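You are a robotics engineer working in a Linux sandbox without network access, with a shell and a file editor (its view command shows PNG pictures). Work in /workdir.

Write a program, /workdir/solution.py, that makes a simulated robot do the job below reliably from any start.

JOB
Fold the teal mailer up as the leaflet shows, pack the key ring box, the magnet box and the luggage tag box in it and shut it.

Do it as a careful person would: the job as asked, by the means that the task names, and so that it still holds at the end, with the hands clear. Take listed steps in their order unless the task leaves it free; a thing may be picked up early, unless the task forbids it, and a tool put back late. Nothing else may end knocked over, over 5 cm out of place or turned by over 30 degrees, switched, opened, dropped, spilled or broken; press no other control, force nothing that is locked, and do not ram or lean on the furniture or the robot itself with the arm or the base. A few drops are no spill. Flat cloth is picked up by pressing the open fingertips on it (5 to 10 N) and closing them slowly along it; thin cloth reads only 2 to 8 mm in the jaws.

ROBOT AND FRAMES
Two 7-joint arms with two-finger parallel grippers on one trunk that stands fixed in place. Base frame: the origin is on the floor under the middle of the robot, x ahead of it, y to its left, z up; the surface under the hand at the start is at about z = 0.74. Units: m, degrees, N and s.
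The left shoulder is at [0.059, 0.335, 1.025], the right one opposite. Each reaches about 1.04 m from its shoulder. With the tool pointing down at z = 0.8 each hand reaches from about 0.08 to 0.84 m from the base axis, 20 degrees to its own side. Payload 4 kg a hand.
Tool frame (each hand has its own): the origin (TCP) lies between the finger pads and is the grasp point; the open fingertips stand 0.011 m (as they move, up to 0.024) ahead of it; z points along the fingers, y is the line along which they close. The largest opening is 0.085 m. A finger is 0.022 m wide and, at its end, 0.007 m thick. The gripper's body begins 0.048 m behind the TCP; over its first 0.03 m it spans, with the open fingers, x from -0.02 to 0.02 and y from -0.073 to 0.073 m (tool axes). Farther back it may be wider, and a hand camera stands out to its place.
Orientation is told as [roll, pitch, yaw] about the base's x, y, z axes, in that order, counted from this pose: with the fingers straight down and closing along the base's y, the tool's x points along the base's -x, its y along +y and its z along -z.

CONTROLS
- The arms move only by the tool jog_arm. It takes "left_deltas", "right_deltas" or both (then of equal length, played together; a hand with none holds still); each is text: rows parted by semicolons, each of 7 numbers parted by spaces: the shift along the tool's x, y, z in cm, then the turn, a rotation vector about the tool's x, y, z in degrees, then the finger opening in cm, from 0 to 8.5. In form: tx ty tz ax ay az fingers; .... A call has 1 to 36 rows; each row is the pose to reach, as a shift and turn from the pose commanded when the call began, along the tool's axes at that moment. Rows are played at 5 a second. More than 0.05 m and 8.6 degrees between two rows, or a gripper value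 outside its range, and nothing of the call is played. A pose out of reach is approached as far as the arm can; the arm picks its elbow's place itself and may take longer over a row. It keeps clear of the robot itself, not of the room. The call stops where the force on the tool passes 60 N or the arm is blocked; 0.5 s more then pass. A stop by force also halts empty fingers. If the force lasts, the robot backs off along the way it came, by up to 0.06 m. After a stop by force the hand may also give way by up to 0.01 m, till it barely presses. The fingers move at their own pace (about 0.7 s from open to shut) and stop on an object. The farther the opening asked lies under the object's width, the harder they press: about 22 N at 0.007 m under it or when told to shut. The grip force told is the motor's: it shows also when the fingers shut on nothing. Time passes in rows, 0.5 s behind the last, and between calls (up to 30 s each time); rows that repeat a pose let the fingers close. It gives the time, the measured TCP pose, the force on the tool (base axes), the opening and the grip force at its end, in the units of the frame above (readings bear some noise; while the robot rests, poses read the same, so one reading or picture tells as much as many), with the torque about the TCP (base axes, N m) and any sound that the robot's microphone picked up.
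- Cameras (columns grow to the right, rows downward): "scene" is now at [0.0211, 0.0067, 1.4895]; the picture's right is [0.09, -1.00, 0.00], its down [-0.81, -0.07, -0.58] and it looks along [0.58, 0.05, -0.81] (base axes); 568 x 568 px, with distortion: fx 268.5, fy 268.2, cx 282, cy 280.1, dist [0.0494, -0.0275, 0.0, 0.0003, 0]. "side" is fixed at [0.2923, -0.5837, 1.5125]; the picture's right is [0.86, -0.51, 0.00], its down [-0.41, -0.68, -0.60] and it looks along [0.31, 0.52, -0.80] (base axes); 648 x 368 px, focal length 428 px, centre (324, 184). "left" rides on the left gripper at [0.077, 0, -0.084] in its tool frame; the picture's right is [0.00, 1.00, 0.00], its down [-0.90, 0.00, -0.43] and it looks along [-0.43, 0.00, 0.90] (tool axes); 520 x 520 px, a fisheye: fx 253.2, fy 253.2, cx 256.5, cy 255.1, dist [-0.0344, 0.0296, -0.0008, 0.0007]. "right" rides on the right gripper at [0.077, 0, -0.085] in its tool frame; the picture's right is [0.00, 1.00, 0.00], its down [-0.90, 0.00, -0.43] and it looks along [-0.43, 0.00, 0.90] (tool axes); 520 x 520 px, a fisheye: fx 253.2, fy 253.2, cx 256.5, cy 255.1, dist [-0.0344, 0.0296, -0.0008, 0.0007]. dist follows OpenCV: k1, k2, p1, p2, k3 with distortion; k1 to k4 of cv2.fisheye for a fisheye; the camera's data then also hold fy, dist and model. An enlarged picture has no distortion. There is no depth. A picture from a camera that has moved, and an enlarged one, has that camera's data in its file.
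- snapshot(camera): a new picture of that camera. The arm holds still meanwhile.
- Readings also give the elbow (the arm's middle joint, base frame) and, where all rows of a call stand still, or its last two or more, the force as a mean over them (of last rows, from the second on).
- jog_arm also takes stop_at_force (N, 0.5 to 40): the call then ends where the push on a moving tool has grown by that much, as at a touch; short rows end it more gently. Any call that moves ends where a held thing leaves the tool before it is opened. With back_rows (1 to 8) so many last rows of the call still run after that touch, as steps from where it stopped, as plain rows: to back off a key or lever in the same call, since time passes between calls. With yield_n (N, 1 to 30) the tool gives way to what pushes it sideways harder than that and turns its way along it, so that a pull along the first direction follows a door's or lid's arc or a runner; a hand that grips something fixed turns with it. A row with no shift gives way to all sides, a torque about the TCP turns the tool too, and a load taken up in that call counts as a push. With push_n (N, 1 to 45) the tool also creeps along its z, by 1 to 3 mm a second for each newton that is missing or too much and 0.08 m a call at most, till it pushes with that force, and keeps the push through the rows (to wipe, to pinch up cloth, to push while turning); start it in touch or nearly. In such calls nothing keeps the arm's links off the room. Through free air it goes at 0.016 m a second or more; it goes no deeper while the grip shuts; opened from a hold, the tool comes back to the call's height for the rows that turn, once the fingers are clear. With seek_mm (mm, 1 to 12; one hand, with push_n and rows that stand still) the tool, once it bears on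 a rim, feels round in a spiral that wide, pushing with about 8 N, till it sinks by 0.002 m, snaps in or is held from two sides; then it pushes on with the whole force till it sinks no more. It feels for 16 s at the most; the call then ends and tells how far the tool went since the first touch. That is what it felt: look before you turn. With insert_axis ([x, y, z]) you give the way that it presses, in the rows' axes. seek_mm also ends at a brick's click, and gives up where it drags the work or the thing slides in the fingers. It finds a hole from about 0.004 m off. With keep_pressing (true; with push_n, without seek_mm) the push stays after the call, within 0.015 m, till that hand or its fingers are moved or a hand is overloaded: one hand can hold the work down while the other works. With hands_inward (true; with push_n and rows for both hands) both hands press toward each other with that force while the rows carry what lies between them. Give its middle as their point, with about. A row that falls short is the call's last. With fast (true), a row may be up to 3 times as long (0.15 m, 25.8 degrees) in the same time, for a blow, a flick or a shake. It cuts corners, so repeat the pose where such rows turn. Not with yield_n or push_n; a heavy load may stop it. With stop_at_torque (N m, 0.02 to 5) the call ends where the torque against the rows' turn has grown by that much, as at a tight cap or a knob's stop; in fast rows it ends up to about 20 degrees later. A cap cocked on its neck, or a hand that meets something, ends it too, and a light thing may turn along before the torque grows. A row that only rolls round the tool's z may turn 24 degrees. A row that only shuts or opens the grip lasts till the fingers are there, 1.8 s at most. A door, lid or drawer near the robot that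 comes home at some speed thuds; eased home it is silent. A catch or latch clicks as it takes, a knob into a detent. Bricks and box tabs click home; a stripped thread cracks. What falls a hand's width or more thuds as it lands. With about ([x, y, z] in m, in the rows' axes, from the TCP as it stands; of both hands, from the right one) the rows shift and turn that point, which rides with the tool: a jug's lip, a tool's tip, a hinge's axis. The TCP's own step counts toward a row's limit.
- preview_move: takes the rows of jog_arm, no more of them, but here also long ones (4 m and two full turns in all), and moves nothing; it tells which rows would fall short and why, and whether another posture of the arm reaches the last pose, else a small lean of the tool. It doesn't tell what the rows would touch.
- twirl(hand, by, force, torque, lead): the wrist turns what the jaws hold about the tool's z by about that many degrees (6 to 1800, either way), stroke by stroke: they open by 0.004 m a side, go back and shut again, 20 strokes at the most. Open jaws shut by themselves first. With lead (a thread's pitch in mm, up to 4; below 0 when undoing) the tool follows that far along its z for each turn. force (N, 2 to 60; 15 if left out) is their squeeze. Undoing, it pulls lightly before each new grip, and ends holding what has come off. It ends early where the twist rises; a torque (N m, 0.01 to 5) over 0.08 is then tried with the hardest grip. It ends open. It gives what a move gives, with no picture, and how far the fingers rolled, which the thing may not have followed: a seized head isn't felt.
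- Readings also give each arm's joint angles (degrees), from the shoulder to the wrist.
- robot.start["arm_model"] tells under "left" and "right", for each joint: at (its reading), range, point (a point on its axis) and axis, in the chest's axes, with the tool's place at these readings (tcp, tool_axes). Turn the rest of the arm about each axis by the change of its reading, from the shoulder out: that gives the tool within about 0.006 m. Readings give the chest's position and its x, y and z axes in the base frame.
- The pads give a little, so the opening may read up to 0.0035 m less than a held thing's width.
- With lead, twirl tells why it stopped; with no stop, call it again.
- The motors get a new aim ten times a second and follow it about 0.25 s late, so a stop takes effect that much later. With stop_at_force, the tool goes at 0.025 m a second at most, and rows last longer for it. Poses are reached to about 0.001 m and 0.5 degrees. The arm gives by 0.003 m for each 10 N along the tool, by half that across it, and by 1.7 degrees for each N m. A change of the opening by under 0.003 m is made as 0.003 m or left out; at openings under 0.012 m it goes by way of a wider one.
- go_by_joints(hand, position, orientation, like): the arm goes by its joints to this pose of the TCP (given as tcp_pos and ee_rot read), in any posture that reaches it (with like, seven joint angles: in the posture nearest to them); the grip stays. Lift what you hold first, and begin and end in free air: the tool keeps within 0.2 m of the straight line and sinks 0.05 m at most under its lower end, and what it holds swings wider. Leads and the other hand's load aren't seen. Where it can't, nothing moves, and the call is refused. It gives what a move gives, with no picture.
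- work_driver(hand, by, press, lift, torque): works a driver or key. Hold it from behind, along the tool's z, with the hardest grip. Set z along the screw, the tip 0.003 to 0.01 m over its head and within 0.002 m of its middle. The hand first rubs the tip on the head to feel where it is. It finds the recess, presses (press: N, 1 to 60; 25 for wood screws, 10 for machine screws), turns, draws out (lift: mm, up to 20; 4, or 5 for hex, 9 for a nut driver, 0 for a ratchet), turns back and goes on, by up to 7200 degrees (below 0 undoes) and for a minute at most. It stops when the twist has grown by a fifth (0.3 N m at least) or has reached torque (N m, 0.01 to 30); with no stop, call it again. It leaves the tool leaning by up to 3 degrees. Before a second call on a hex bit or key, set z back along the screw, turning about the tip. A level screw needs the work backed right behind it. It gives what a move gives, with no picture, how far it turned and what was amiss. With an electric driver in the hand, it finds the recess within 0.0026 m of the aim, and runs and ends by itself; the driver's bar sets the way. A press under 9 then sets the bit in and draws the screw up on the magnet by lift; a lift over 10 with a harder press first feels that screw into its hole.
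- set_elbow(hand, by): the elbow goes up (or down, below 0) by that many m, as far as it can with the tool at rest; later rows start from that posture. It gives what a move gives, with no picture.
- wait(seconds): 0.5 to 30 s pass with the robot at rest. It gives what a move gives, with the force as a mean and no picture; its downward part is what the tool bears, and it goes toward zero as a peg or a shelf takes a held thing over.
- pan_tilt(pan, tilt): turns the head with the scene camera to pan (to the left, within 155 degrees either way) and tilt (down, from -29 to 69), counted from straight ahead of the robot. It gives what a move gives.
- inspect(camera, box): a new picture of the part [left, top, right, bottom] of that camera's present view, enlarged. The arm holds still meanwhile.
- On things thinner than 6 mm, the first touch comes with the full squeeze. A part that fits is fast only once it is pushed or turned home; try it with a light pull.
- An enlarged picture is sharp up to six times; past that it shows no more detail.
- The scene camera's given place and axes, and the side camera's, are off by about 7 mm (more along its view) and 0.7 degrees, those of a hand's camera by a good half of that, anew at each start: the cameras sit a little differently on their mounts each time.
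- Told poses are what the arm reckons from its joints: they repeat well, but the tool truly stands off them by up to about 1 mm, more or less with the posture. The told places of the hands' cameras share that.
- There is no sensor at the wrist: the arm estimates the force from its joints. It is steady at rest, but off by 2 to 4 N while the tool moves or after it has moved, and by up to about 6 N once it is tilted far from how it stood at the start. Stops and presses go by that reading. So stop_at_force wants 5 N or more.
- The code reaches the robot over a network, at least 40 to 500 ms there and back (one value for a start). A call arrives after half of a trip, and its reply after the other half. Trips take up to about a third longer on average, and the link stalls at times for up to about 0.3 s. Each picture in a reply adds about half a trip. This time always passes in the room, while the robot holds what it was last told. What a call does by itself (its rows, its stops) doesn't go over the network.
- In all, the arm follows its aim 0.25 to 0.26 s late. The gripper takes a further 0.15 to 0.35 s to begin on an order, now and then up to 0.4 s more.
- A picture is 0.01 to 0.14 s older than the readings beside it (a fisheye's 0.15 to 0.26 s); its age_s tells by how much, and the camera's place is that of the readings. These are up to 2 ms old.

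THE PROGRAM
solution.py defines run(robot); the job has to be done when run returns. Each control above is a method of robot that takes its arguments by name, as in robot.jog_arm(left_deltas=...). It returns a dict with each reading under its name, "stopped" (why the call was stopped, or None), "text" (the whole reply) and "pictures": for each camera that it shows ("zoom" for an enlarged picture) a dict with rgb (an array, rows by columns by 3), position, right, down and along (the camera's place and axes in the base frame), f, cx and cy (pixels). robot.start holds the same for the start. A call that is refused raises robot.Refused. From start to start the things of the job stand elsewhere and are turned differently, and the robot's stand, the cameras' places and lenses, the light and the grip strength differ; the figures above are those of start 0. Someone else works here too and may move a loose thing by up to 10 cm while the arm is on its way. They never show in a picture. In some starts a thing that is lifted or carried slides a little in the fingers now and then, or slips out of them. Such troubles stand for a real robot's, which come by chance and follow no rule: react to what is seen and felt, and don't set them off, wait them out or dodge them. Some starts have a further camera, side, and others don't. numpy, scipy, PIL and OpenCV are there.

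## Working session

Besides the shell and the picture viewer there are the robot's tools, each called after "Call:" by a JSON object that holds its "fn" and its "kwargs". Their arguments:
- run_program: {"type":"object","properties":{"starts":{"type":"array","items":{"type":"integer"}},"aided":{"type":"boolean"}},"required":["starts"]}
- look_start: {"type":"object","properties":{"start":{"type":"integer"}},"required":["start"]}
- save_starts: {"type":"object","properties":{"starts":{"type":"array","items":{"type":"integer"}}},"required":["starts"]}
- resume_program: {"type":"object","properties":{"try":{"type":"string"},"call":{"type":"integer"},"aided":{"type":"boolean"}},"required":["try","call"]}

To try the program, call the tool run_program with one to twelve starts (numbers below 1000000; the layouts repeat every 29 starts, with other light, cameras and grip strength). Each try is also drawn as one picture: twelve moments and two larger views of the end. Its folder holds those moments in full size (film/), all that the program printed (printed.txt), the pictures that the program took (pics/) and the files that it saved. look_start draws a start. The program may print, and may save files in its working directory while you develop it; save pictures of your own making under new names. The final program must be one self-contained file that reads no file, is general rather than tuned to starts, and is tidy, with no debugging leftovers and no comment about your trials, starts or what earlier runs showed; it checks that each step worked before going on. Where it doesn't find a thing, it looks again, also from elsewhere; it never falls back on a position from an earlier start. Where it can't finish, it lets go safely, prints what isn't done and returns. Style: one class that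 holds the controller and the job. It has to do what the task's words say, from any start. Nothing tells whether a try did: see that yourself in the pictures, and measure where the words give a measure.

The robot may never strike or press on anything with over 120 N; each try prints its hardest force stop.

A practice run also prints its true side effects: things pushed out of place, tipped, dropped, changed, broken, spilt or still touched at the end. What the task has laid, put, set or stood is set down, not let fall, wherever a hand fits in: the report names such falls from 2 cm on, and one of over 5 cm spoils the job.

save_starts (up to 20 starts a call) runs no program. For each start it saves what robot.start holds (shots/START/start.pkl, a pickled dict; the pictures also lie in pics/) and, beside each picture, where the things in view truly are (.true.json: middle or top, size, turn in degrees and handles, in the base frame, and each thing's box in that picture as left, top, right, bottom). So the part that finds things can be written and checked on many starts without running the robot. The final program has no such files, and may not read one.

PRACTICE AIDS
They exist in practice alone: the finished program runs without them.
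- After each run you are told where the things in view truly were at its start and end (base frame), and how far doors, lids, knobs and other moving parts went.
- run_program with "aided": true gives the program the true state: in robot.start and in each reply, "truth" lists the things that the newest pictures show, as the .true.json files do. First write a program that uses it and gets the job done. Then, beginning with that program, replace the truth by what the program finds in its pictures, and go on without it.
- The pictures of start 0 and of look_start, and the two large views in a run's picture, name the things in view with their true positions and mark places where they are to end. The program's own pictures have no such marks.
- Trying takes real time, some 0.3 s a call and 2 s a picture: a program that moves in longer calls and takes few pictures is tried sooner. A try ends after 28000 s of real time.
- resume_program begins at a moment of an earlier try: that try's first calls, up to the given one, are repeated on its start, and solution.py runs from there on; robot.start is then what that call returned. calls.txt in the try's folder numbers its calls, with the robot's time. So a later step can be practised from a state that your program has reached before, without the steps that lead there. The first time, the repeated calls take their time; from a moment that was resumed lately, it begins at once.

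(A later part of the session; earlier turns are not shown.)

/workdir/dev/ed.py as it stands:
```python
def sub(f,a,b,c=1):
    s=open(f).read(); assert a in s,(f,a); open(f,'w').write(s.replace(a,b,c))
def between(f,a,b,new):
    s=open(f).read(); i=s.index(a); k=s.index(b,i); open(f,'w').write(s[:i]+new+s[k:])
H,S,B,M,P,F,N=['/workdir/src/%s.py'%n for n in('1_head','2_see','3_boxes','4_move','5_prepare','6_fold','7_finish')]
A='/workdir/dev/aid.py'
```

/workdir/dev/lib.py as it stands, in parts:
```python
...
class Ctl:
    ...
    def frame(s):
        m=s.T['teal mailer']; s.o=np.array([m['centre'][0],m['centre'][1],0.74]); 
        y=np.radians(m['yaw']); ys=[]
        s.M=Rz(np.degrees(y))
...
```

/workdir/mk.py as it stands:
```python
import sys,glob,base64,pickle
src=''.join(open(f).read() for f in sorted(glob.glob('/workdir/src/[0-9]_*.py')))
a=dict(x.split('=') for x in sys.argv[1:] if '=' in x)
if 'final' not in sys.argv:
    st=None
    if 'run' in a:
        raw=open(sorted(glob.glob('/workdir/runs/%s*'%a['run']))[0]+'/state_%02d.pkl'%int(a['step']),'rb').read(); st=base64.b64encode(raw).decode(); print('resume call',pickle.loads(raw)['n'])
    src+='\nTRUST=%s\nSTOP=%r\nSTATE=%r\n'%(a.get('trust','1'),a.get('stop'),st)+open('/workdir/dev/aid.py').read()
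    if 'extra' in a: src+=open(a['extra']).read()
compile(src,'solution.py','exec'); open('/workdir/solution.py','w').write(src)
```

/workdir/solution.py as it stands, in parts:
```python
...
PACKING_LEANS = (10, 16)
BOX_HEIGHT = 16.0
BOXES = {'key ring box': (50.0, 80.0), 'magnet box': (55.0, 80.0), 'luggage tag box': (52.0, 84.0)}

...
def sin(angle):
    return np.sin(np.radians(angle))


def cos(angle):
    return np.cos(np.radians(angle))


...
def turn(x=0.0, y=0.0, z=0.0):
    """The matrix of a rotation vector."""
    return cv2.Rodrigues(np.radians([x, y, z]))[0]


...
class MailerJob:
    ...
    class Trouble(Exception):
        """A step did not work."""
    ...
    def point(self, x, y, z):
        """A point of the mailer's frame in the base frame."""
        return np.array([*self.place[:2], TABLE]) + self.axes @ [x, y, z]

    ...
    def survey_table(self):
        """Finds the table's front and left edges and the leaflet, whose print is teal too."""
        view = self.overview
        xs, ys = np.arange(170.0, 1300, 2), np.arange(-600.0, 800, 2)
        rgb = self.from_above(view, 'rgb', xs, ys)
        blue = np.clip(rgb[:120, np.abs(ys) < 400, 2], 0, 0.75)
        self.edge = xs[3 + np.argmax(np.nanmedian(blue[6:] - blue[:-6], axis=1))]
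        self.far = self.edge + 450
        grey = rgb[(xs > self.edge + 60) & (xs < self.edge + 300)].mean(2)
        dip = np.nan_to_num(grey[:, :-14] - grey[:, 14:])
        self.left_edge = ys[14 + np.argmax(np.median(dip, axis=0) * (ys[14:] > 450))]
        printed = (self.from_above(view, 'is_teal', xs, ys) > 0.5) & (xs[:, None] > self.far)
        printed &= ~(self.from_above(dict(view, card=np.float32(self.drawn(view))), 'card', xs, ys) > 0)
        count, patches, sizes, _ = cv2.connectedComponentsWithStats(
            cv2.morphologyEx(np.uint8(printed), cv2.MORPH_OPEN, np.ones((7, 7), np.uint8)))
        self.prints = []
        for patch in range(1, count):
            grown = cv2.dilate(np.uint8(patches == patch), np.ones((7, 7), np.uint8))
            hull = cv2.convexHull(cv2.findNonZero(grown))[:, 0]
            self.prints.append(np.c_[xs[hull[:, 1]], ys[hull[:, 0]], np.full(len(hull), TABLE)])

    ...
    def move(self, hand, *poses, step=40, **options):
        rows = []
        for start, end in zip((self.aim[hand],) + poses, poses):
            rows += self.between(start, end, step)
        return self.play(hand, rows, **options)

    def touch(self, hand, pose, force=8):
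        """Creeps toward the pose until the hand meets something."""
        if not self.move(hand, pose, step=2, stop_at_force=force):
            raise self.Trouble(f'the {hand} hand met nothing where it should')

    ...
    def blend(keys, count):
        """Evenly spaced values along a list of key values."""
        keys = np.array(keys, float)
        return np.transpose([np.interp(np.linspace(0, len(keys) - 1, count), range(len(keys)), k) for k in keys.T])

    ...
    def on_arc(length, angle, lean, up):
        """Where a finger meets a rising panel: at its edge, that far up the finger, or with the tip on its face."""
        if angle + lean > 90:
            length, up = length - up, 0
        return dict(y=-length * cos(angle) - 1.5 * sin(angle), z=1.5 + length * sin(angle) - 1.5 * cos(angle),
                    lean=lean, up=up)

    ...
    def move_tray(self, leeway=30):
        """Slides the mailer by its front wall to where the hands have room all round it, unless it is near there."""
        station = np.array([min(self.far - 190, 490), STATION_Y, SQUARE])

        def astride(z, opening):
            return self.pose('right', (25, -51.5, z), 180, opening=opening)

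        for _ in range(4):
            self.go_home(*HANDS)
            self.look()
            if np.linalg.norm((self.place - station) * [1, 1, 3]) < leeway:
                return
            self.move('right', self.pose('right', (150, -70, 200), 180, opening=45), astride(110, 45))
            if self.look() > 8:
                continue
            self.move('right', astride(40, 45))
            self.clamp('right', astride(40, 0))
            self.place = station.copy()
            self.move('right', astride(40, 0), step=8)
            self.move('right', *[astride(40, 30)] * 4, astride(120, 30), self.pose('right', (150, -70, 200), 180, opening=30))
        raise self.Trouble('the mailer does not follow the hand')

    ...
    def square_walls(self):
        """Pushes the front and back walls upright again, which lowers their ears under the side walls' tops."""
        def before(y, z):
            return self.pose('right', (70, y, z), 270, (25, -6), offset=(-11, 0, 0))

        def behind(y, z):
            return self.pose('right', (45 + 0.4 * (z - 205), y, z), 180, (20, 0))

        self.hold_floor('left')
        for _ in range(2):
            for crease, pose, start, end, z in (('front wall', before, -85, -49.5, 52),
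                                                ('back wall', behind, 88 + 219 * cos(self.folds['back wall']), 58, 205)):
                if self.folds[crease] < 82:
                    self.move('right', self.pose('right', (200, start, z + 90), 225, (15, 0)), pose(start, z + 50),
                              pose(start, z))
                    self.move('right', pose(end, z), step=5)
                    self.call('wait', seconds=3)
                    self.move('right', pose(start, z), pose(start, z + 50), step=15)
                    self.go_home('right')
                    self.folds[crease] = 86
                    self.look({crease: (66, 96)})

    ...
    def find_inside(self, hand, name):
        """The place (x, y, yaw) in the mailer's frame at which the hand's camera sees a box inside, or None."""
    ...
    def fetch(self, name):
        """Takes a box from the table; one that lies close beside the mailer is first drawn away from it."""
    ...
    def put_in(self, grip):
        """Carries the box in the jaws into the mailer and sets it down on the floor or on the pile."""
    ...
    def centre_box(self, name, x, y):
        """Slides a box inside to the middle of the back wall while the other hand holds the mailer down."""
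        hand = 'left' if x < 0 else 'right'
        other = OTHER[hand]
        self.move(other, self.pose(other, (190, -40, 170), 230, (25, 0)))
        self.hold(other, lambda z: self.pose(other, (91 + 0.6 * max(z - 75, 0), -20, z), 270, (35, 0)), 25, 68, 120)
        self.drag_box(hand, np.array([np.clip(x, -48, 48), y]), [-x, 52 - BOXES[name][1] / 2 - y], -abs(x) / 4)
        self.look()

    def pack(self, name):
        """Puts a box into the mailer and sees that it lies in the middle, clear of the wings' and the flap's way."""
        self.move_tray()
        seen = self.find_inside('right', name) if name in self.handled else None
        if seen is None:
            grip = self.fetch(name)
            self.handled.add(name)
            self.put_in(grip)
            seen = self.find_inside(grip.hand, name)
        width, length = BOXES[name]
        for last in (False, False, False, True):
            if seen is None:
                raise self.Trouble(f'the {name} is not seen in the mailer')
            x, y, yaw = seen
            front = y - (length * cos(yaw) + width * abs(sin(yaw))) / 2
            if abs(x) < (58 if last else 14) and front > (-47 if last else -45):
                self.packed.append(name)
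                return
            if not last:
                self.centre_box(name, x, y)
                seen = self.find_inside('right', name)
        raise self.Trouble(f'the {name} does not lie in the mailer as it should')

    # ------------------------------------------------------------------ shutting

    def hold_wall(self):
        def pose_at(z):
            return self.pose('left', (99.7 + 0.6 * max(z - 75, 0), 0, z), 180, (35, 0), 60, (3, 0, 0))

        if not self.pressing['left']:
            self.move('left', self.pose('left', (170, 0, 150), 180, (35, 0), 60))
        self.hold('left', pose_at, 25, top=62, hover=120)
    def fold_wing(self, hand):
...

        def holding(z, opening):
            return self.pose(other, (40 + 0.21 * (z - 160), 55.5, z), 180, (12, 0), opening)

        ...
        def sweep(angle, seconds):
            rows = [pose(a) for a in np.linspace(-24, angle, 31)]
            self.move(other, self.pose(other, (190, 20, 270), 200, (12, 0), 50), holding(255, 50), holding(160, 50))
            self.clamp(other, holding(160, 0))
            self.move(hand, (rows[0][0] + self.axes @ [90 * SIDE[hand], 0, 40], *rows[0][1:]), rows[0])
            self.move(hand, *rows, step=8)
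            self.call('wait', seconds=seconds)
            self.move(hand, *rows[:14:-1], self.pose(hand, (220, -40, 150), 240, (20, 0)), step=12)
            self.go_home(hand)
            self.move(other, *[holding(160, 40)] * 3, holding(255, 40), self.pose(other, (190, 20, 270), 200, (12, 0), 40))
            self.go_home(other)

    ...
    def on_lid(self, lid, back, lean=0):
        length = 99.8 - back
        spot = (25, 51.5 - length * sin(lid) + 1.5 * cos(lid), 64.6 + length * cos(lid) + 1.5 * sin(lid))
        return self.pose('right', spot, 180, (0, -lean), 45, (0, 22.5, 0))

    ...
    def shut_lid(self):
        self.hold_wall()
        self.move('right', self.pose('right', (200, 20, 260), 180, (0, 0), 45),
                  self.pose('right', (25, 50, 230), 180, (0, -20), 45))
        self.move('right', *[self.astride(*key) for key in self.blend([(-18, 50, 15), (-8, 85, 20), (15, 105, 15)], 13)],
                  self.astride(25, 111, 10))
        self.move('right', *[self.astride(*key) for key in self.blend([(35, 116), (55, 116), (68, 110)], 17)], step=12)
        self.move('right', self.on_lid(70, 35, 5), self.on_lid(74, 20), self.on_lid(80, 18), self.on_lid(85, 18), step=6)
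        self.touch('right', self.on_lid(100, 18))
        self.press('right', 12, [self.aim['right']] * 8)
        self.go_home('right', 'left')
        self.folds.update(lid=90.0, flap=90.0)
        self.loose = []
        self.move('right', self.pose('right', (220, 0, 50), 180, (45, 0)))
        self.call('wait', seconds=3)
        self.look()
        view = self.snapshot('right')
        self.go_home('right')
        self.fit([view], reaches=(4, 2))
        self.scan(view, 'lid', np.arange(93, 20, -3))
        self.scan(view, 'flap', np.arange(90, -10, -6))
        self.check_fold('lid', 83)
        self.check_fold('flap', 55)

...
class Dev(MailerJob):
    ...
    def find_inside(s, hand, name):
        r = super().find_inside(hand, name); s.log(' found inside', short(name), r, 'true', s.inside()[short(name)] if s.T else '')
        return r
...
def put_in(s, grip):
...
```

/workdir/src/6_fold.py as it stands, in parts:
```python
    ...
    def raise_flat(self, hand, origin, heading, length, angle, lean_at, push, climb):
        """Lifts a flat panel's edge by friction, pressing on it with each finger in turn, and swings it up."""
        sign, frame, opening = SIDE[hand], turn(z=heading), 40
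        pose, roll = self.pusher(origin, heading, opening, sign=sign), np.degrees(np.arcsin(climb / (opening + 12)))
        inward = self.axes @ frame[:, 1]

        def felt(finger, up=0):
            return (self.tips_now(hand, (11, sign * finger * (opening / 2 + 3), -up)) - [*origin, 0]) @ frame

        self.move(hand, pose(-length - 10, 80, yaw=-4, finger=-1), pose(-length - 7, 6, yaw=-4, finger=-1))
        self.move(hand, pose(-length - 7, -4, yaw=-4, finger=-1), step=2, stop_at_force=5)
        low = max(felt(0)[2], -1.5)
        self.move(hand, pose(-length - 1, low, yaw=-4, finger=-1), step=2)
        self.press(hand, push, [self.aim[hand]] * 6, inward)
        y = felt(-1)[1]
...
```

Call:
{"fn": "resume_program", "kwargs": {"try": "054_start8", "call": 333, "aided": true}}

```text
start 8: the program ran to its end; ended at 1280 s after 295 calls; force stops 0; side effects: gift keyring was dropped, not set down; gift magnets was dropped, not set down; gift tag was dropped, not set down; key ring box was let fall 7 cm into its place; magnet box was let fall 6 cm into its place; luggage tag box was let fall 5 cm into its place; picture: runs/058_start8/film.png
truly, at the start (base frame, m): teal mailer middle [0.459, 0.048, 0.741], turned -89.0 degrees; key ring box middle [0.623, 0.255, 0.748], turned -148.0 degrees; teal mailer inside top [0.463, 0.048, 0.743], turned -89.0 degrees; magnet box middle [0.521, -0.246, 0.748], turned -138.0 degrees; luggage tag box middle [0.626, 0.408, 0.748], turned 128.0 degrees; teal mailer right back ear middle [0.543, -0.068, 0.741], turned to 0.0 degrees (shut 90.0, open 0.0); teal mailer right wall top middle [0.462, -0.117, 0.741], turned to -0.0 degrees (shut 90.0, open 0.0); teal mailer right outer wall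 middle [0.461, -0.082, 0.741], turned to -0.0 degrees (shut 90.0, open 0.0); teal mailer right inner wall middle [0.463, -0.151, 0.741], turned to -0.0 degrees (shut 90.0, open 0.0); teal mailer right lid wing middle [0.625, -0.059, 0.741], turned to 0.0 degrees (shut 90.0, open 0.0); teal mailer back wall middle [0.542, 0.049, 0.741], turned to -0.0 degrees (shut 90.0, open 0.0); teal mailer right front ear middle [0.38, -0.071, 0.741], turned to -0.0 degrees (shut 90.0, open 0.0); teal mailer lid middle [0.623, 0.051, 0.741], turned to -0.0 degrees (shut 90.0, open 0.0); teal mailer front wall middle [0.376, 0.046, 0.741], turned to 0.0 degrees (shut 90.0, open 0.0); teal mailer left inner wall middle [0.455, 0.247, 0.741], turned to -0.0 degrees (shut 90.0, open 0.0); teal mailer tuck flap middle [0.701, 0.052, 0.741], turned to -0.0 degrees (shut 90.0, open 0.0)
truly, at the end (base frame, m): teal mailer middle [0.492, -0.048, 0.741], turned -89.0 degrees; key ring box middle [0.502, -0.028, 0.764], turned 91.0 degrees; teal mailer inside top [0.496, -0.048, 0.743], turned -89.0 degrees; magnet box middle [0.503, -0.091, 0.751], turned -88.0 degrees; luggage tag box middle [0.494, 0.004, 0.751], turned 91.0 degrees; teal mailer right lid wing middle [0.548, -0.157, 0.854], turned to 0.2 degrees (shut 90.0, open 0.0); teal mailer right wall top middle [0.494, -0.143, 0.804], turned to 94.2 degrees (shut 90.0, open 0.0); teal mailer right front ear middle [0.465, -0.144, 0.772], turned to 89.4 degrees (shut 90.0, open 0.0); teal mailer tuck flap middle [0.549, -0.047, 0.932], turned to 1.0 degrees (shut 90.0, open 0.0); teal mailer right outer wall middle [0.494, -0.147, 0.773], turned to 89.6 degrees (shut 90.0, open 0.0); teal mailer right inner wall middle [0.494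, -0.139, 0.773], turned to 85.2 degrees (shut 90.0, open 0.0); teal mailer right back ear middle [0.523, -0.143, 0.772], turned to 89.4 degrees (shut 90.0, open 0.0); teal mailer left lid wing middle [0.544, 0.063, 0.854], turned to 0.2 degrees (shut 90.0, open 0.0); teal mailer lid middle [0.546, -0.047, 0.854], turned to -1.5 degrees (shut 90.0, open 0.0); teal mailer left wall top middle [0.491, 0.047, 0.804], turned to 92.1 degrees (shut 90.0, open 0.0); teal mailer front wall middle [0.441, -0.049, 0.773], turned to 89.5 degrees (shut 90.0, open 0.0)
truly, parts that move: teal mailer right back ear turns from 90 (shut) to 0 (open) degrees: 0 at the start, 0 to 89.4 on the way, 89.4 at the end; teal mailer right wall top turns from 90 (shut) to 0 (open) degrees: -0 at the start, -0 to 94.2 on the way, 94.2 at the end; teal mailer right outer wall turns from 90 (shut) to 0 (open) degrees: -0 at the start, -0 to 90.4 on the way, 89.6 at the end; teal mailer right inner wall turns from 90 (shut) to 0 (open) degrees: -0 at the start, -0 to 85.3 on the way, 85.2 at the end; teal mailer right lid wing turns from 90 (shut) to 0 (open) degrees: 0 at the start, 0 to 0.2 on the way, 0.2 at the end; teal mailer back wall turns from 90 (shut) to 0 (open) degrees: -0 at the start, -0 to 89.4 on the way, 89.4 at the end; teal mailer right front ear turns from 90 (shut) to 0 (open) degrees: -0 at the start, -0 to 89.4 on the way, 89.4 at the end; teal mailer lid turns from 90 (shut) to 0 (open) degrees: -0 at the start, -4.3 to 0.4 on the way, -1.5 at the end
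gave up 24
```

```bash
cd /workdir; cut -c1-150 runs/058_start8/log.txt | grep -v "^   [0-9]* \(jog\|go_\)" | sed 's/| .*//' | head -60
```

```text
== 22 pack the key ring box (call 333)
 look 334 x1 [492.  -49.  -88.9] err [1.3 0.5 0.1] q 0.96 {} tilt 0 
 box 335 krb scene [ 518.  344. -180.] z 0.748 tilt 0 err [1.3 0.2 0.4] m 0.83
 box 339 krb left [ 518.  344. -180.] z 0.748 tilt 0 err [ 0.3  1.3 -0.1] m 0.90
 DROPPED key ring box {'krb': [-50, -4, 11, 10, 0], 'mb': [366, 20, 8, 89, 0], 'ltb': [-455, 142, 8, 37, 0]}
!! TROUBLE 349 While trying to pack the key ring box: test drop.
 look 353 x1 [492.  -49.  -88.9] err [1.5 0.4 0.1] q 0.96 {} tilt 0 
 box 359 krb right [487.   1. 101.] z 0.751 tilt 0 err [ 0.3 -1.7 -1. ] m 0.83
 found inside krb [-49.4  -5.    8.7] true [-50, -4, 11, 10, 0]
 look 362 x1 [492. -49. -89.] err [1.5 0.3 0.2] q 0.96 {} tilt 0 
 look 366 x1 [492.  -49.  -88.9] err [1.2 0.6 0.1] q 0.97 {} tilt 0 
 look 378 x1 [492.  -49.  -89.1] err [2.1 0.2 0.2] q 0.89 {} tilt 0 
 box 384 krb right [499. -33.  97.] z 0.751 tilt 0 err [ 0.6 -1.3  0. ] m 0.86
 found inside krb [-16.8   6.3   5.8] true [-16, 7, 11, 6, 0]
 look 387 x1 [492. -49. -89.] err [2.1 0.1 0. ] q 0.87 {} tilt 0 
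 look 391 x1 [492.  -49.  -89.1] err [2.  0.5 0.2] q 0.88 {} tilt 0 
 look 403 x1 [492.  -50.  -89.1] err [2.1 0.9 0.2] q 0.90 {} tilt 0 
 box 409 krb right [500. -35.  97.] z 0.751 tilt 0 err [-0.  -1.8  0.4] m 0.86
 found inside krb [-13.4   6.8   6. ] true [-15, 8, 11, 6, 0]
 inside {'krb': [-15, 8, 11, 6, 0], 'mb': [365, 20, 8, 89, 0], 'ltb': [-456, 141, 8, 37, 0]}
== 23 pack the magnet box (call 409)
 look 410 x1 [492.  -50.  -89.1] err [2.1 0.9 0.2] q 0.89 {} tilt 0 
 box 411 mb scene [ 518. -415.  180.] z 0.748 tilt 0 err [ 1.8  2.5 -1.2] m 0.94
 box 414 mb right [ 518. -415.  180.] z 0.748 tilt 0 err [ 0.5 -0.2 -0.5] m 0.97
 DROPPED magnet box {'krb': [-15, 7, 11, 6, 0], 'mb': [32, -5, 21, -10, 17], 'ltb': [-455, 143, 8, 37, 0]}
!! TROUBLE 423 While trying to pack the magnet box: test drop.
 look 427 x1 [492.  -50.  -88.9] err [2.  1.1 0.1] q 0.90 {} tilt 0 
 box 433 mb right [488. -82. -99.] z 0.761 tilt 17 err [-2.2 -0.2  8.7] m 0.83
 found inside mb [31.9 -8.4 -1.7] true [32, -5, 21, -10, 17]
 look 436 x1 [492. -50. -89.] err [2.1 1.1 0.3] q 0.90 {} tilt 0 
 look 440 x1 [492.  -50.  -88.9] err [2.  0.3 0.2] q 0.89 {} tilt 0 
 look 451 x1 [493.  -49.  -88.9] err [1.3 0.5 0.1] q 0.91 {} tilt 0 
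 box 457 mb right [499. -67. -95.] z 0.763 tilt 23 err [-1.8 -4.4  3.9] m 0.90
 found inside mb [20.4  2.9 -2.7] true [18, 6, 23, -6, 23]
 look 460 x1 [493. -49. -89.] err [1.3 0.6 0.3] q 0.90 {} tilt 0 
 look 464 x1 [493.  -49.  -88.9] err [ 1.4 -0.1  0.2] q 0.89 {} tilt 0 
 look 475 x1 [493.  -49.  -88.9] err [1.4 0.4 0.1] q 0.91 {} tilt 0 
!! BOX 481 mb right [502. -64. -86.] z 0.763 tilt 29 err [-2.1 -5.2  2.2] m 0.94
 found inside mb [19.4  5.5  4.9] true [15, 9, 23, 3, 29]
 look 484 x1 [493. -49. -89.] err [1.4 0.5 0.2] q 0.91 {} tilt 0 
 look 488 x1 [493.  -49.  -88.9] err [ 1.5 -0.4  0.2] q 0.93 {} tilt 0 
 look 499 x1 [492.  -48.  -89.1] err [2.1 0.8 0.1] q 0.89 {} tilt 0 
!! BOX 505 mb right [502. -52. -89.] z 0.762 tilt 26 err [-2.4 -5.2  2. ] m 0.94
 found inside mb [7.4 5.9 1.8] true [4, 10, 22, 0, 26]
 inside {'krb': [-33, 11, 11, 0, 0], 'mb': [4, 10, 22, 0, 26], 'ltb': [-454, 141, 8, 37, 0]}
== 24 pack the luggage tag box (call 505)
 look 506 x1 [492.  -48.  -89.1] err [2.1 0.7 0.2] q 0.90 {} tilt 0 
 box 507 ltb scene [626. 408. 128.] z 0.748 tilt 0 err [0.5 0.5 0.3] m 0.93
 box 511 ltb left [626. 408. 128.] z 0.748 tilt 0 err [ 0.8  0.5 -0.4] m 0.97
 DROPPED luggage tag box {'krb': [-33, 11, 11, 0, 0], 'mb': [4, 11, 22, 0, 26], 'ltb': [-63, 0, 25, 0, 31]}
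!! TROUBLE 521 While trying to pack the luggage tag box: test drop.
 look 525 x1 [492.  -48.  -89.1] err [2.1 0.7 0.2] q 0.89 {} tilt 0 
 box 531 ltb right [491.  15.  91.] z 0.765 tilt 31 err [ 2.4 -3.6  2.4] m 0.86
 found inside ltb [-61.1   1.2   1.9] true [-63, 0, 25, 0, 31]
 look 534 x1 [492. -48. -89.] err [2.2 0.6 0. ] q 0.89 {} tilt 0 
 look 538 x1 [492.  -48.  -89.1] err [2.  1.  0.1] q 0.92 {} tilt 0 
 look 550 x1 [492.  -48.  -89.1] err [2.1 0.5 0.2] q 0.89 {} tilt 0 
!! BOX 556 ltb right [494.   4.  91.] z 0.751 tilt 0 err None m 0.68
 found inside ltb None true [-52, 3, 11, 0, 0]
!! TROUBLE 556 While trying to pack the luggage tag box: the luggage tag box is not seen in the mailer.
```

```bash
cd /workdir; PYTHONPATH=dev python3 - <<'E'
from ed import *
between(N,"    def pack(self","    # ------------------------------------------------------------------ shutting",'''    def pack(self, name):
        """Puts a box into the mailer and centres it if it lies in the way of the wings or the flap."""
        self.move_tray()
        seen = self.find_inside('right', name) if name in self.handled else None
        if seen is None:
            grip = self.fetch(name)
            self.handled.add(name)
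            self.put_in(grip)
            seen = self.find_inside(grip.hand, name)
        if seen is None:
            raise self.Trouble(f'the {name} is not seen in the mailer')
        width, length = BOXES[name]
        for _ in range(3):
            x, y, yaw = seen
            if abs(x) < 18 and y - (length * cos(yaw) + width * abs(sin(yaw))) / 2 > -45:
                break
            self.centre_box(name, x, y)
            seen = self.find_inside('right', name)
            if seen is None:
                break
        self.packed.append(name)

''')
sub(N,"270, (35, 0)), 25, 68, 120)","270, (35, 0)), 20, 68, 120)")
E
python3 mk.py final; awk 'length>120{print FILENAME": "FNR": "length": "$0}' solution.py; python3 -m pyflakes solution.py 2>&1 | head; python3 - <<'E'
import re,ast
s=open('/workdir/solution.py').read(); t=ast.parse(s)
for n in ast.walk(t):
    if isinstance(n,ast.FunctionDef):
        c=len(re.findall(r'\b'+n.name+r'\b',s))
        if c<2: print('unused',n.name)
        body=ast.get_source_segment(s,n)
        for a in n.args.args:
            if len(re.findall(r'\b'+a.arg+r'\b',body))<2: print('unused arg',n.name,a.arg)
        names={x.id for x in ast.walk(n) if isinstance(x,ast.Name) and isinstance(x.ctx,ast.Store)}
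        loads={x.id for x in ast.walk(n) if isinstance(x,ast.Name) and isinstance(x.ctx,ast.Load)}
        if names-loads-{'_'}: print('unused var',n.name,names-loads-{'_'})
for n in t.body:
    if isinstance(n,ast.Assign):
        nm=n.targets[0].id
        if len(re.findall(r'\b'+nm+r'\b',s))<2: print('unused const',nm)
print([n.name for n in ast.walk(t) if isinstance(n,ast.FunctionDef) and not ast.get_docstring(n) and n.col_offset==4])
E
```

```text
solution.py: 903: 130:         self.place = np.array([*(middle - turn(z=0.8 * swing) @ (middle - self.point(0, 0, 0)))[:2], self.place[2] + 0.8 * swing])
solution.py: 1034: 121:             return pose(**self.on_arc(length, a, np.clip(0.36 * a - 13, -8, 25) if lean is None else lean, up), roll=-30)
solution.py: 1085: 126:             self.move('right', *[astride(40, 30)] * 4, astride(120, 30), self.pose('right', (150, -70, 200), 180, opening=30))
solution.py: 1148: 121:                                                 ('back wall', behind, 88 + 219 * cos(self.folds['back wall']), 58, 205)):
solution.py: 1162: 126:             return self.pose(hand, (x, -17 + 36 * bow, z), 270, (lean, -4 - 31 * bow), opening, (11, opening / 2 + face, -up))
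solution.py: 1341: 123:             self.move(other, *[holding(160, 40)] * 3, holding(255, 40), self.pose(other, (190, 20, 270), 200, (12, 0), 40))
solution.py: 1385: 125:                   self.pose('right', (20, -5, 230), 180, (0, -45), 45), self.pose('right', (200, -20, 260), 180, (0, 0), 45))
solution.py: 1395: 121:         self.move('right', *[self.astride(*key) for key in self.blend([(-18, 50, 15), (-8, 85, 20), (15, 105, 15)], 13)],
solution.py: 1398: 121:         self.move('right', self.on_lid(70, 35, 5), self.on_lid(74, 20), self.on_lid(80, 18), self.on_lid(85, 18), step=6)
python3.13: No module named pyflakes
unused __init__
unused var survey_table {'sizes'}
['__init__', 'eye', 'project', 'snapshot', 'charted', 'axes', 'local', 'outlines', 'measured', 'call', 'move', 'jaws', 'rise', 'home_pose', 'at_home', 'tips_now', 'check_grip', 'turning_place', 'check_fold', 'crease_front', 'hold_side_panel', 'sweep_back_wall', 'sweep_front_wall', 'stand_wall', 'hold_floor', 'leave_floor', 'fold_ear', 'crease_side', 'hold_wall', 'fold_wing', 'on_lid', 'shut_lid', 'steps', 'run']
```

```bash
cd /workdir; PYTHONPATH=dev python3 - <<'E'
from ed import *
import re
sub(H,"BOX_HEIGHT = 16.0\n","""SIDE_CREASE = 98.2  # X of the side walls' creases
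END_CREASE = 51.5  # Y of the back wall's crease; the front wall's lies opposite
RIM = 64.6  # height of the lid's hinge and of the side walls' tops
LID_DEPTH = 99.8
BOX_HEIGHT = 16.0
""")
for f in (F,N):
    s=open(f).read()
    for a,b in (('98.2','SIDE_CREASE'),('51.5','END_CREASE'),('64.6','RIM'),('99.8','LID_DEPTH')):
        s=re.sub(r'(?<![\d.])'+re.escape(a)+r'(?![\d])',b,s)
    open(f,'w').write(s)
sub(B,"count, patches, sizes, _ = cv2.connectedComponentsWithStats(","count, patches = cv2.connectedComponents(")
sub(P,"""        self.place = np.array([*(middle - turn(z=0.8 * swing) @ (middle - self.point(0, 0, 0)))[:2], self.place[2] + 0.8 * swing])
""","""        origin = middle + turn(z=0.8 * swing) @ (self.point(0, 0, 0) - middle)
        self.place = np.r_[origin[:2], self.place[2] + 0.8 * swing]
""")
sub(F,"""            return pose(**self.on_arc(length, a, np.clip(0.36 * a - 13, -8, 25) if lean is None else lean, up), roll=-30)
""","""            lean = np.clip(0.36 * a - 13, -8, 25) if lean is None else lean
            return pose(**self.on_arc(length, a, lean, up), roll=-30)
""")
sub(F,"""            self.move('right', self.pose('right', (150, -70, 200), 180, opening=45), astride(110, 45))
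""","""            self.move('right', aside(45), astride(110, 45))
""")
sub(F,"""astride(120, 30), self.pose('right', (150, -70, 200), 180, opening=30))""","""astride(120, 30), aside(30))""")
sub(F,"""        def astride(z, opening):
""","""        def aside(opening):
            return self.pose('right', (150, -70, 200), 180, opening=opening)

        def astride(z, opening):
""")
between(F,"            for crease, pose, start, end, z in (('front wall'","                if self.folds[crease] < 82:","""            behind_lid = 88 + 219 * cos(self.folds['back wall'])
            for crease, pose, start, end, z in (('front wall', before, -85, -49.5, 52),
                                                ('back wall', behind, behind_lid, 58, 205)):
""")
sub(F,"""            return self.pose(hand, (x, -17 + 36 * bow, z), 270, (lean, -4 - 31 * bow), opening, (11, opening / 2 + face, -up))
""","""            contact = (11, opening / 2 + face, -up)
            return self.pose(hand, (x, -17 + 36 * bow, z), 270, (lean, -4 - 31 * bow), opening, contact)
""")
sub(N,"""        def holding(z, opening):
""","""        def aside(opening):
            return self.pose(other, (190, 20, 270), 200, (12, 0), opening)

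        def holding(z, opening):
""")
sub(N,"self.pose(other, (190, 20, 270), 200, (12, 0), 50)","aside(50)")
sub(N,"self.pose(other, (190, 20, 270), 200, (12, 0), 40)","aside(40)")
sub(N,"""                  self.pose('right', (20, -5, 230), 180, (0, -45), 45), self.pose('right', (200, -20, 260), 180, (0, 0), 45))
""","""                  self.pose('right', (20, -5, 230), 180, (0, -45), 45),
                  self.pose('right', (200, -20, 260), 180, (0, 0), 45))
""")
between(N,"        self.move('right', *[self.astride(*key) for key in self.blend([(-18","        self.touch('right', self.on_lid(100","""        gathering = self.blend([(-18, 50, 15), (-8, 85, 20), (15, 105, 15)], 13)
        tucking = self.blend([(35, 116), (55, 116), (68, 110)], 17)
        closing = [(70, 35, 5), (74, 20), (80, 18), (85, 18)]
        self.move('right', *[self.astride(*key) for key in gathering], self.astride(25, 111, 10))
        self.move('right', *[self.astride(*key) for key in tucking], step=12)
        self.move('right', *[self.on_lid(*key) for key in closing], step=6)
""")
docs={
 (S,'project'):"The pixels at which a view shows points of the base frame.",
 (S,'charted'):"The number of the panel at each point of the flat blank; 0 beside it.",
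 (S,'outlines'):"Each panel's corners in the base frame.",
 (M,'move'):"Goes straight from pose to pose; step is the longest shift of a row.",
 (F,'crease_front'):"Breaks the front crease while the left hand holds the floor down.",
 (F,'hold_side_panel'):"Holds the blank down by its left side panel, out of the walls' way.",
 (F,'sweep_back_wall'):"Pushes the back wall over to an angle from behind and keeps it there for a while.",
 (F,'sweep_front_wall'):"Pushes the front wall over to an angle and keeps it there for a while.",
 (F,'fold_ear'):"Folds an ear of the front or back wall inward, across the floor's side.",
 (F,'crease_side'):"Breaks a side wall's crease, so that a finger fits under it later.",
 (N,'hold_wall'):"Holds the mailer down by the top of its left wall.",
 (N,'fold_wing'):"Folds a wing of the lid forward while the other hand grips the lid.",
 (N,'on_lid'):"The right hand's pose with one finger on the lid, this far back from the flap's crease.",
 (N,'shut_lid'):"Brings the lid down with the flap bent under it, presses it home and looks that it stays.",
}
for (f,n),d in docs.items():
    s=open(f).read(); s2=re.sub(r'(\n    def %s\(self[^\n]*\):\n)'%n,lambda m:m.group(1)+'        """%s"""\n'%d,s,1); assert s2!=s,n; open(f,'w').write(s2)
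E
python3 mk.py final; awk 'length>120{print FILENAME": "FNR": "length": "$0}' solution.py
```

```text
solution.py: 1000: 121:             rows = self.raise_flat('right', (0, END_CREASE), 0, 166.2, 68, lambda a: np.clip((a - 10) / 3, 0, 15), 6, 12)
solution.py: 1187: 123:             return pose(SIDE_CREASE + length * cos(angle) + 1.5 * sin(angle), 1.5 + length * sin(angle), 20, face=9, up=up)
solution.py: 1377: 134:         spot = (20, END_CREASE - LID_DEPTH * sin(lid) - depth * sin(lid + flap), RIM + LID_DEPTH * cos(lid) + depth * cos(lid + flap))<stdin>:77: DeprecationWarning: 'count' is passed as positional argument
```

```bash
cd /workdir; PYTHONPATH=dev python3 - <<'E'
from ed import *
sub(F,"""166.2, 68, lambda a: np.clip((a - 10) / 3, 0, 15), 6, 12)""","""166.2, 68,
                                   lambda a: np.clip((a - 10) / 3, 0, 15), 6, 12)""")
sub(F,"""            return pose(SIDE_CREASE + length * cos(angle) + 1.5 * sin(angle), 1.5 + length * sin(angle), 20, face=9, up=up)
""","""            x = SIDE_CREASE + length * cos(angle) + 1.5 * sin(angle)
            return pose(x, 1.5 + length * sin(angle), 20, face=9, up=up)
""")
sub(N,"""        spot = (20, END_CREASE - LID_DEPTH * sin(lid) - depth * sin(lid + flap), RIM + LID_DEPTH * cos(lid) + depth * cos(lid + flap))
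""","""        spot = (20, END_CREASE - LID_DEPTH * sin(lid) - depth * sin(lid + flap),
                RIM + LID_DEPTH * cos(lid) + depth * cos(lid + flap))
""")
sub(F,'''"""Lifts a flat panel's edge by friction, pressing on it with each finger in turn, and swings it up."""''','''"""Lifts a flat panel's edge by friction, pressing on it with each finger in turn, and swings it up.

        The crease runs through origin, and heading is the bearing of its frame. The panel, of this length, is
        swung to angle; lean_at gives the hand's lean on the way. push is the force on the edge and climb
        the height to which the first finger lifts it.
        """''')
E
python3 mk.py final; awk 'length>120{print FILENAME": "FNR": "length": "$0}' solution.py; diff <(cat src_v4/6_fold.py) src/6_fold.py | grep '^[<>]' | head -80; python3 mk.py trust=0
```

```text
<         """Lifts a flat panel's edge by friction, pressing on it with each finger in turn, and swings it up."""
>         """Lifts a flat panel's edge by friction, pressing on it with each finger in turn, and swings it up.
> 
>         The crease runs through origin, and heading is the bearing of its frame. The panel, of this length, is
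>         swung to angle; lean_at gives the hand's lean on the way. push is the force on the edge and climb
>         the height to which the first finger lifts it.
>         """
<             rows = self.raise_flat('right', (0, 51.5), 0, 166.2, 68, lambda a: np.clip((a - 10) / 3, 0, 15), 6, 12)
>             rows = self.raise_flat('right', (0, END_CREASE), 0, 166.2, 68,
>                                    lambda a: np.clip((a - 10) / 3, 0, 15), 6, 12)
>         """Breaks the front crease while the left hand holds the floor down."""
<             self.raise_flat('right', (0, -51.5), 0, 63.2, 80, lambda a: 8, 8, 9)
>             self.raise_flat('right', (0, -END_CREASE), 0, 63.2, 80, lambda a: 8, 8, 9)
>         """Holds the blank down by its left side panel, out of the walls' way."""
<         self.hold('left', lambda z: self.pose('left', (172, 0, z), 0, (24, 0), 64), 38)
>         self.hold('left', lambda z: self.pose('left', (172, 0, z), 0, (24, 0), 64), 38, leeway=10)
<         pose, start = self.pusher((-30, 51.5), 180), max(self.folds['back wall'] - 12, 8)
>         """Pushes the back wall over to an angle from behind and keeps it there for a while."""
>         pose, start = self.pusher((-30, END_CREASE), 180), max(self.folds['back wall'] - 12, 8)
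<             return pose(**self.on_arc(length, a, np.clip(0.36 * a - 13, -8, 25) if lean is None else lean, up), roll=-30)
>             lean = np.clip(0.36 * a - 13, -8, 25) if lean is None else lean
>             return pose(**self.on_arc(length, a, lean, up), roll=-30)
<         pose, start = self.pusher((-35, -51.5), 0, face=-1), min(self.folds['front wall'], 60) - 16
>         """Pushes the front wall over to an angle and keeps it there for a while."""
>         pose, start = self.pusher((-35, -END_CREASE), 0, face=-1), min(self.folds['front wall'], 60) - 16
>         def aside(opening):
>             return self.pose('right', (150, -70, 200), 180, opening=opening)
> 
<             return self.pose('right', (25, -51.5, z), 180, opening=opening)
>             return self.pose('right', (25, -END_CREASE, z), 180, opening=opening)
<             self.move('right', self.pose('right', (150, -70, 200), 180, opening=45), astride(110, 45))
>             self.move('right', aside(45), astride(110, 45))
<             self.move('right', *[astride(40, 30)] * 4, astride(120, 30), self.pose('right', (150, -70, 200), 180, opening=30))
>             self.move('right', *[astride(40, 30)] * 4, astride(120, 30), aside(30))
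>         """Folds an ear of the front or back wall inward, across the floor's side."""
<                              sign * (51.5 - 31 * sin(inside) - 46.5 * sin(outside)), 0])
>                              sign * (END_CREASE - 31 * sin(inside) - 46.5 * sin(outside)), 0])
>         """Breaks a side wall's crease, so that a finger fits under it later."""
<             self.raise_flat(hand, (98.2 * SIDE[hand], 0), 90 * SIDE[hand], 129.8, 88, lambda a: 20, 6, 12)
>             self.raise_flat(hand, (SIDE_CREASE * SIDE[hand], 0), 90 * SIDE[hand], 129.8, 88, lambda a: 20, 6, 12)
>             behind_lid = 88 + 219 * cos(self.folds['back wall'])
<                                                 ('back wall', behind, 88 + 219 * cos(self.folds['back wall']), 58, 205)):
>                                                 ('back wall', behind, behind_lid, 58, 205)):
<             return self.pose(hand, (x, -17 + 36 * bow, z), 270, (lean, -4 - 31 * bow), opening, (11, opening / 2 + face, -up))
>             contact = (11, opening / 2 + face, -up)
>             return self.pose(hand, (x, -17 + 36 * bow, z), 270, (lean, -4 - 31 * bow), opening, contact)
<             return pose(98.2 + length * cos(angle) + 1.5 * sin(angle), 1.5 + length * sin(angle), 20, face=9, up=up)
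>             x = SIDE_CREASE + length * cos(angle) + 1.5 * sin(angle)
>             return pose(x, 1.5 + length * sin(angle), 20, face=9, up=up)
<             return pose(98.2 + 54 * cos(angle) + 2 * sin(angle), 64.6 + 54 * sin(angle) - 2 * cos(angle),
>             return pose(SIDE_CREASE + 54 * cos(angle) + 2 * sin(angle), RIM + 54 * sin(angle) - 2 * cos(angle),
<             return pose(x, 64.6 - 50 * sin(angle) + 1.5 * cos(angle), max(0, 15 - angle / 2), 100.5 - x, 0, bow=1)
>             return pose(x, RIM - 50 * sin(angle) + 1.5 * cos(angle), max(0, 15 - angle / 2), 100.5 - x, 0, bow=1)
<             if not self.clicked:
<                 self.jaws(hand, opening)
<                 self.press(hand, force, [self.aim[hand]] * 8)
>             self.jaws(hand, opening)
>             self.press(hand, force, [self.aim[hand]] * 8)
>             if self.clicked:
>                 break
```

Call:
{"fn": "run_program", "kwargs": {"starts": [32,33,34,35,36,38,39,40,41,43,44,45], "aided": true}}

```text
start 32: the program ran to its end; ended at 1275 s after 528 calls; force stops 0; side effects: none; picture: runs/059_start32/film.png
truly, at the start (base frame, m): teal mailer middle [0.438, -0.028, 0.741], turned -101.0 degrees; key ring box middle [0.567, 0.245, 0.748], turned 93.0 degrees; teal mailer inside top [0.442, -0.029, 0.743], turned -101.0 degrees; magnet box middle [0.666, -0.282, 0.748], turned -166.0 degrees; luggage tag box middle [0.644, 0.149, 0.748], turned 118.0 degrees; teal mailer left inner wall middle [0.475, 0.167, 0.741], turned to -0.0 degrees (shut 90.0, open 0.0); teal mailer left wall top middle [0.469, 0.134, 0.741], turned to -0.0 degrees (shut 90.0, open 0.0); teal mailer left outer wall middle [0.462, 0.1, 0.741], turned to -0.0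 degrees (shut 90.0, open 0.0); teal mailer right back ear middle [0.496, -0.159, 0.741], turned to 0.0 degrees (shut 90.0, open 0.0); teal mailer left back ear middle [0.54, 0.072, 0.741], turned to 0.0 degrees (shut 90.0, open 0.0); teal mailer right wall top middle [0.407, -0.19, 0.741], turned to -0.0 degrees (shut 90.0, open 0.0); teal mailer right lid wing middle [0.578, -0.167, 0.741], turned to 0.0 degrees (shut 90.0, open 0.0); teal mailer left front ear middle [0.38, 0.103, 0.741], turned to -0.0 degrees (shut 90.0, open 0.0); teal mailer right inner wall middle [0.4, -0.223, 0.741], turned to -0.0 degrees (shut 90.0, open 0.0); teal mailer right outer wall middle [0.413, -0.156, 0.741], turned to -0.0 degrees (shut 90.0, open 0.0); teal mailer left lid wing middle [0.62, 0.049, 0.741], turned to 0.0 degrees (shut 90.0, open 0.0)
truly, at the end (base frame, m): teal mailer middle [0.5, -0.05, 0.741], turned -89.0 degrees; key ring box middle [0.505, -0.049, 0.751], turned 91.0 degrees; teal mailer inside top [0.504, -0.049, 0.743], turned -89.0 degrees; magnet box middle [0.506, -0.05, 0.767], turned -89.0 degrees; luggage tag box middle [0.504, -0.049, 0.783], turned 91.0 degrees; teal mailer right wall top middle [0.502, -0.145, 0.804], turned to 93.5 degrees (shut 90.0, open 0.0); teal mailer right front ear middle [0.473, -0.145, 0.772], turned to 89.4 degrees (shut 90.0, open 0.0); teal mailer right outer wall middle [0.502, -0.148, 0.773], turned to 89.6 degrees (shut 90.0, open 0.0); teal mailer right lid wing middle [0.503, -0.137, 0.779], turned to 89.0 degrees (shut 90.0, open 0.0); teal mailer right inner wall middle [0.502, -0.141, 0.773], turned to 85.8 degrees (shut 90.0, open 0.0); teal mailer lid middle [0.501, -0.05, 0.802], turned to 91.3 degrees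 (shut 90.0, open 0.0); teal mailer left wall top middle [0.499, 0.046, 0.804], turned to 94.0 degrees (shut 90.0, open 0.0); teal mailer front wall middle [0.449, -0.05, 0.773], turned to 89.2 degrees (shut 90.0, open 0.0); teal mailer tuck flap middle [0.452, -0.05, 0.772], turned to 88.3 degrees (shut 90.0, open 0.0); teal mailer left front ear middle [0.47, 0.045, 0.772], turned to 89.5 degrees (shut 90.0, open 0.0); teal mailer left outer wall middle [0.499, 0.049, 0.773], turned to 89.6 degrees (shut 90.0, open 0.0)
truly, parts that move: teal mailer left inner wall turns from 90 (shut) to 0 (open) degrees: -0 at the start, -0.1 to 109.8 on the way, 85.4 at the end; teal mailer left wall top turns from 90 (shut) to 0 (open) degrees: -0 at the start, -0.6 to 98.3 on the way, 94 at the end; teal mailer left outer wall turns from 90 (shut) to 0 (open) degrees: -0 at the start, -1 to 90.4 on the way, 89.6 at the end; teal mailer right back ear turns from 90 (shut) to 0 (open) degrees: 0 at the start, -43.1 to 150 on the way, 89.4 at the end; teal mailer left back ear turns from 90 (shut) to 0 (open) degrees: 0 at the start, -43.1 to 149 on the way, 89.5 at the end; teal mailer right wall top turns from 90 (shut) to 0 (open) degrees: -0 at the start, -0 to 94.5 on the way, 93.5 at the end; teal mailer right lid wing turns from 90 (shut) to 0 (open) degrees: 0 at the start, 0 to 152.9 on the way, 89 at the end; teal mailer left front ear turns from 90 (shut) to 0 (open) degrees: -0 at the start, -40.7 to 153.4 on the way, 89.5 at the end

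start 33: the program ran to its end; ended at 1134 s after 550 calls; force stops 0; side effects: none; picture: runs/059_start33/film.png
truly, at the start (base frame, m): teal mailer middle [0.449, -0.073, 0.741], turned -96.0 degrees; key ring box middle [0.404, 0.285, 0.748], turned 177.0 degrees; teal mailer inside top [0.453, -0.073, 0.743], turned -96.0 degrees; magnet box middle [0.52, -0.327, 0.748], turned 158.0 degrees; luggage tag box middle [0.622, 0.2, 0.748], turned -163.0 degrees; teal mailer right back ear middle [0.518, -0.198, 0.741], turned to 0.0 degrees (shut 90.0, open 0.0); teal mailer right outer wall middle [0.436, -0.202, 0.741], turned to -0.0 degrees (shut 90.0, open 0.0); teal mailer right lid wing middle [0.601, -0.199, 0.741], turned to 0.0 degrees (shut 90.0, open 0.0); teal mailer right wall top middle [0.432, -0.237, 0.741], turned to -0.0 degrees (shut 90.0, open 0.0); teal mailer back wall middle [0.532, -0.081, 0.741], turned to -0.0 degrees (shut 90.0, open 0.0); teal mailer right inner wall middle [0.429, -0.271, 0.741], turned to -0.0 degrees (shut 90.0, open 0.0); teal mailer lid middle [0.613, -0.09, 0.741], turned to -0.0 degrees (shut 90.0, open 0.0); teal mailer right front ear middle [0.356, -0.181, 0.741], turned to -0.0 degrees (shut 90.0, open 0.0); teal mailer front wall middle [0.367, -0.064, 0.741], turned to 0.0 degrees (shut 90.0, open 0.0); teal mailer tuck flap middle [0.69, -0.098, 0.741], turned to -0.0 degrees (shut 90.0, open 0.0); teal mailer left back ear middle [0.543, 0.036, 0.741], turned to 0.0 degrees (shut 90.0, open 0.0)
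truly, at the end (base frame, m): teal mailer middle [0.503, -0.051, 0.741], turned -91.0 degrees; key ring box middle [0.509, -0.051, 0.751], turned 90.0 degrees; teal mailer inside top [0.507, -0.051, 0.743], turned -91.0 degrees; magnet box middle [0.509, -0.051, 0.767], turned -89.0 degrees; luggage tag box middle [0.509, -0.052, 0.783], turned 90.0 degrees; teal mailer right wall top middle [0.502, -0.146, 0.804], turned to 93.9 degrees (shut 90.0, open 0.0); teal mailer right front ear middle [0.473, -0.146, 0.772], turned to 89.4 degrees (shut 90.0, open 0.0); teal mailer right outer wall middle [0.502, -0.149, 0.773], turned to 89.6 degrees (shut 90.0, open 0.0); teal mailer right lid wing middle [0.503, -0.138, 0.779], turned to 89.0 degrees (shut 90.0, open 0.0); teal mailer right inner wall middle [0.502, -0.142, 0.773], turned to 85.4 degrees (shut 90.0, open 0.0); teal mailer right back ear middle [0.53, -0.146, 0.771], turned to 89.5 degrees (shut 90.0, open 0.0); teal mailer lid middle [0.503, -0.051, 0.802], turned to 91.3 degrees (shut 90.0, open 0.0); teal mailer left wall top middle [0.504, 0.044, 0.804], turned to 94.0 degrees (shut 90.0, open 0.0); teal mailer front wall middle [0.451, -0.05, 0.773], turned to 89.2 degrees (shut 90.0, open 0.0); teal mailer tuck flap middle [0.454, -0.05, 0.772], turned to 88.3 degrees (shut 90.0, open 0.0); teal mailer left front ear middle [0.474, 0.045, 0.772], turned to 89.4 degrees (shut 90.0, open 0.0)
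truly, parts that move: teal mailer right back ear turns from 90 (shut) to 0 (open) degrees: 0 at the start, -38.4 to 147.8 on the way, 89.5 at the end; teal mailer right outer wall turns from 90 (shut) to 0 (open) degrees: -0 at the start, -0 to 90.4 on the way, 89.6 at the end; teal mailer right lid wing turns from 90 (shut) to 0 (open) degrees: 0 at the start, 0 to 152.2 on the way, 89 at the end; teal mailer right wall top turns from 90 (shut) to 0 (open) degrees: -0 at the start, -0 to 94.9 on the way, 93.9 at the end; teal mailer back wall turns from 90 (shut) to 0 (open) degrees: -0 at the start, -0 to 150.9 on the way, 91.2 at the end; teal mailer right inner wall turns from 90 (shut) to 0 (open) degrees: -0 at the start, -0 to 110.3 on the way, 85.4 at the end; teal mailer lid turns from 90 (shut) to 0 (open) degrees: -0 at the start, -39.8 to 91.5 on the way, 91.3 at the end; teal mailer right front ear turns from 90 (shut) to 0 (open) degrees: -0 at the start, -47.4 to 154.4 on the way, 89.4 at the end

start 34: the program ran to its end; ended at 1246 s after 541 calls; force stops 0; side effects: none; picture: runs/059_start34/film.png
truly, at the start (base frame, m): teal mailer middle [0.399, -0.109, 0.741], turned -57.0 degrees; key ring box middle [0.595, 0.284, 0.748], turned -68.0 degrees; teal mailer inside top [0.402, -0.106, 0.743], turned -57.0 degrees; magnet box middle [0.616, -0.29, 0.748], turned -74.0 degrees; luggage tag box middle [0.553, 0.162, 0.748], turned -107.0 degrees; teal mailer left lid wing middle [0.478, 0.073, 0.741], turned to 0.0 degrees (shut 90.0, open 0.0); teal mailer tuck flap middle [0.603, 0.022, 0.741], turned to -0.0 degrees (shut 90.0, open 0.0); teal mailer right wall top middle [0.488, -0.248, 0.741], turned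 to -0.0 degrees (shut 90.0, open 0.0); teal mailer right outer wall middle [0.469, -0.218, 0.741], turned to -0.0 degrees (shut 90.0, open 0.0); teal mailer right inner wall middle [0.506, -0.276, 0.741], turned to -0.0 degrees (shut 90.0, open 0.0); teal mailer left back ear middle [0.404, 0.034, 0.741], turned to 0.0 degrees (shut 90.0, open 0.0); teal mailer lid middle [0.538, -0.02, 0.741], turned to -0.0 degrees (shut 90.0, open 0.0); teal mailer right back ear middle [0.531, -0.164, 0.741], turned to 0.0 degrees (shut 90.0, open 0.0); teal mailer right front ear middle [0.394, -0.252, 0.741], turned to -0.0 degrees (shut 90.0, open 0.0); teal mailer back wall middle [0.469, -0.064, 0.741], turned to -0.0 degrees (shut 90.0, open 0.0); teal mailer right lid wing middle [0.597, -0.113, 0.741], turned to 0.0 degrees (shut 90.0, open 0.0)
truly, at the end (base frame, m): teal mailer middle [0.507, -0.052, 0.741], turned -93.0 degrees; key ring box middle [0.509, -0.055, 0.751], turned -93.0 degrees; teal mailer inside top [0.511, -0.052, 0.743], turned -93.0 degrees; magnet box middle [0.51, -0.055, 0.767], turned 87.0 degrees; luggage tag box middle [0.51, -0.056, 0.783], turned 87.0 degrees; teal mailer right wall top middle [0.501, -0.147, 0.804], turned to 94.2 degrees (shut 90.0, open 0.0); teal mailer right front ear middle [0.472, -0.145, 0.772], turned to 89.4 degrees (shut 90.0, open 0.0); teal mailer right outer wall middle [0.501, -0.151, 0.773], turned to 89.6 degrees (shut 90.0, open 0.0); teal mailer right lid wing middle [0.503, -0.14, 0.779], turned to 89.0 degrees (shut 90.0, open 0.0); teal mailer right inner wall middle [0.501, -0.143, 0.773], turned to 85.2 degrees (shut 90.0, open 0.0); teal mailer right back ear middle [0.529, -0.149, 0.771], turned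 to 89.5 degrees (shut 90.0, open 0.0); teal mailer lid middle [0.507, -0.052, 0.802], turned to 91.3 degrees (shut 90.0, open 0.0); teal mailer front wall middle [0.455, -0.049, 0.773], turned to 89.2 degrees (shut 90.0, open 0.0); teal mailer left wall top middle [0.512, 0.043, 0.804], turned to 94.0 degrees (shut 90.0, open 0.0); teal mailer tuck flap middle [0.458, -0.049, 0.772], turned to 88.3 degrees (shut 90.0, open 0.0); teal mailer left front ear middle [0.483, 0.044, 0.772], turned to 89.4 degrees (shut 90.0, open 0.0)
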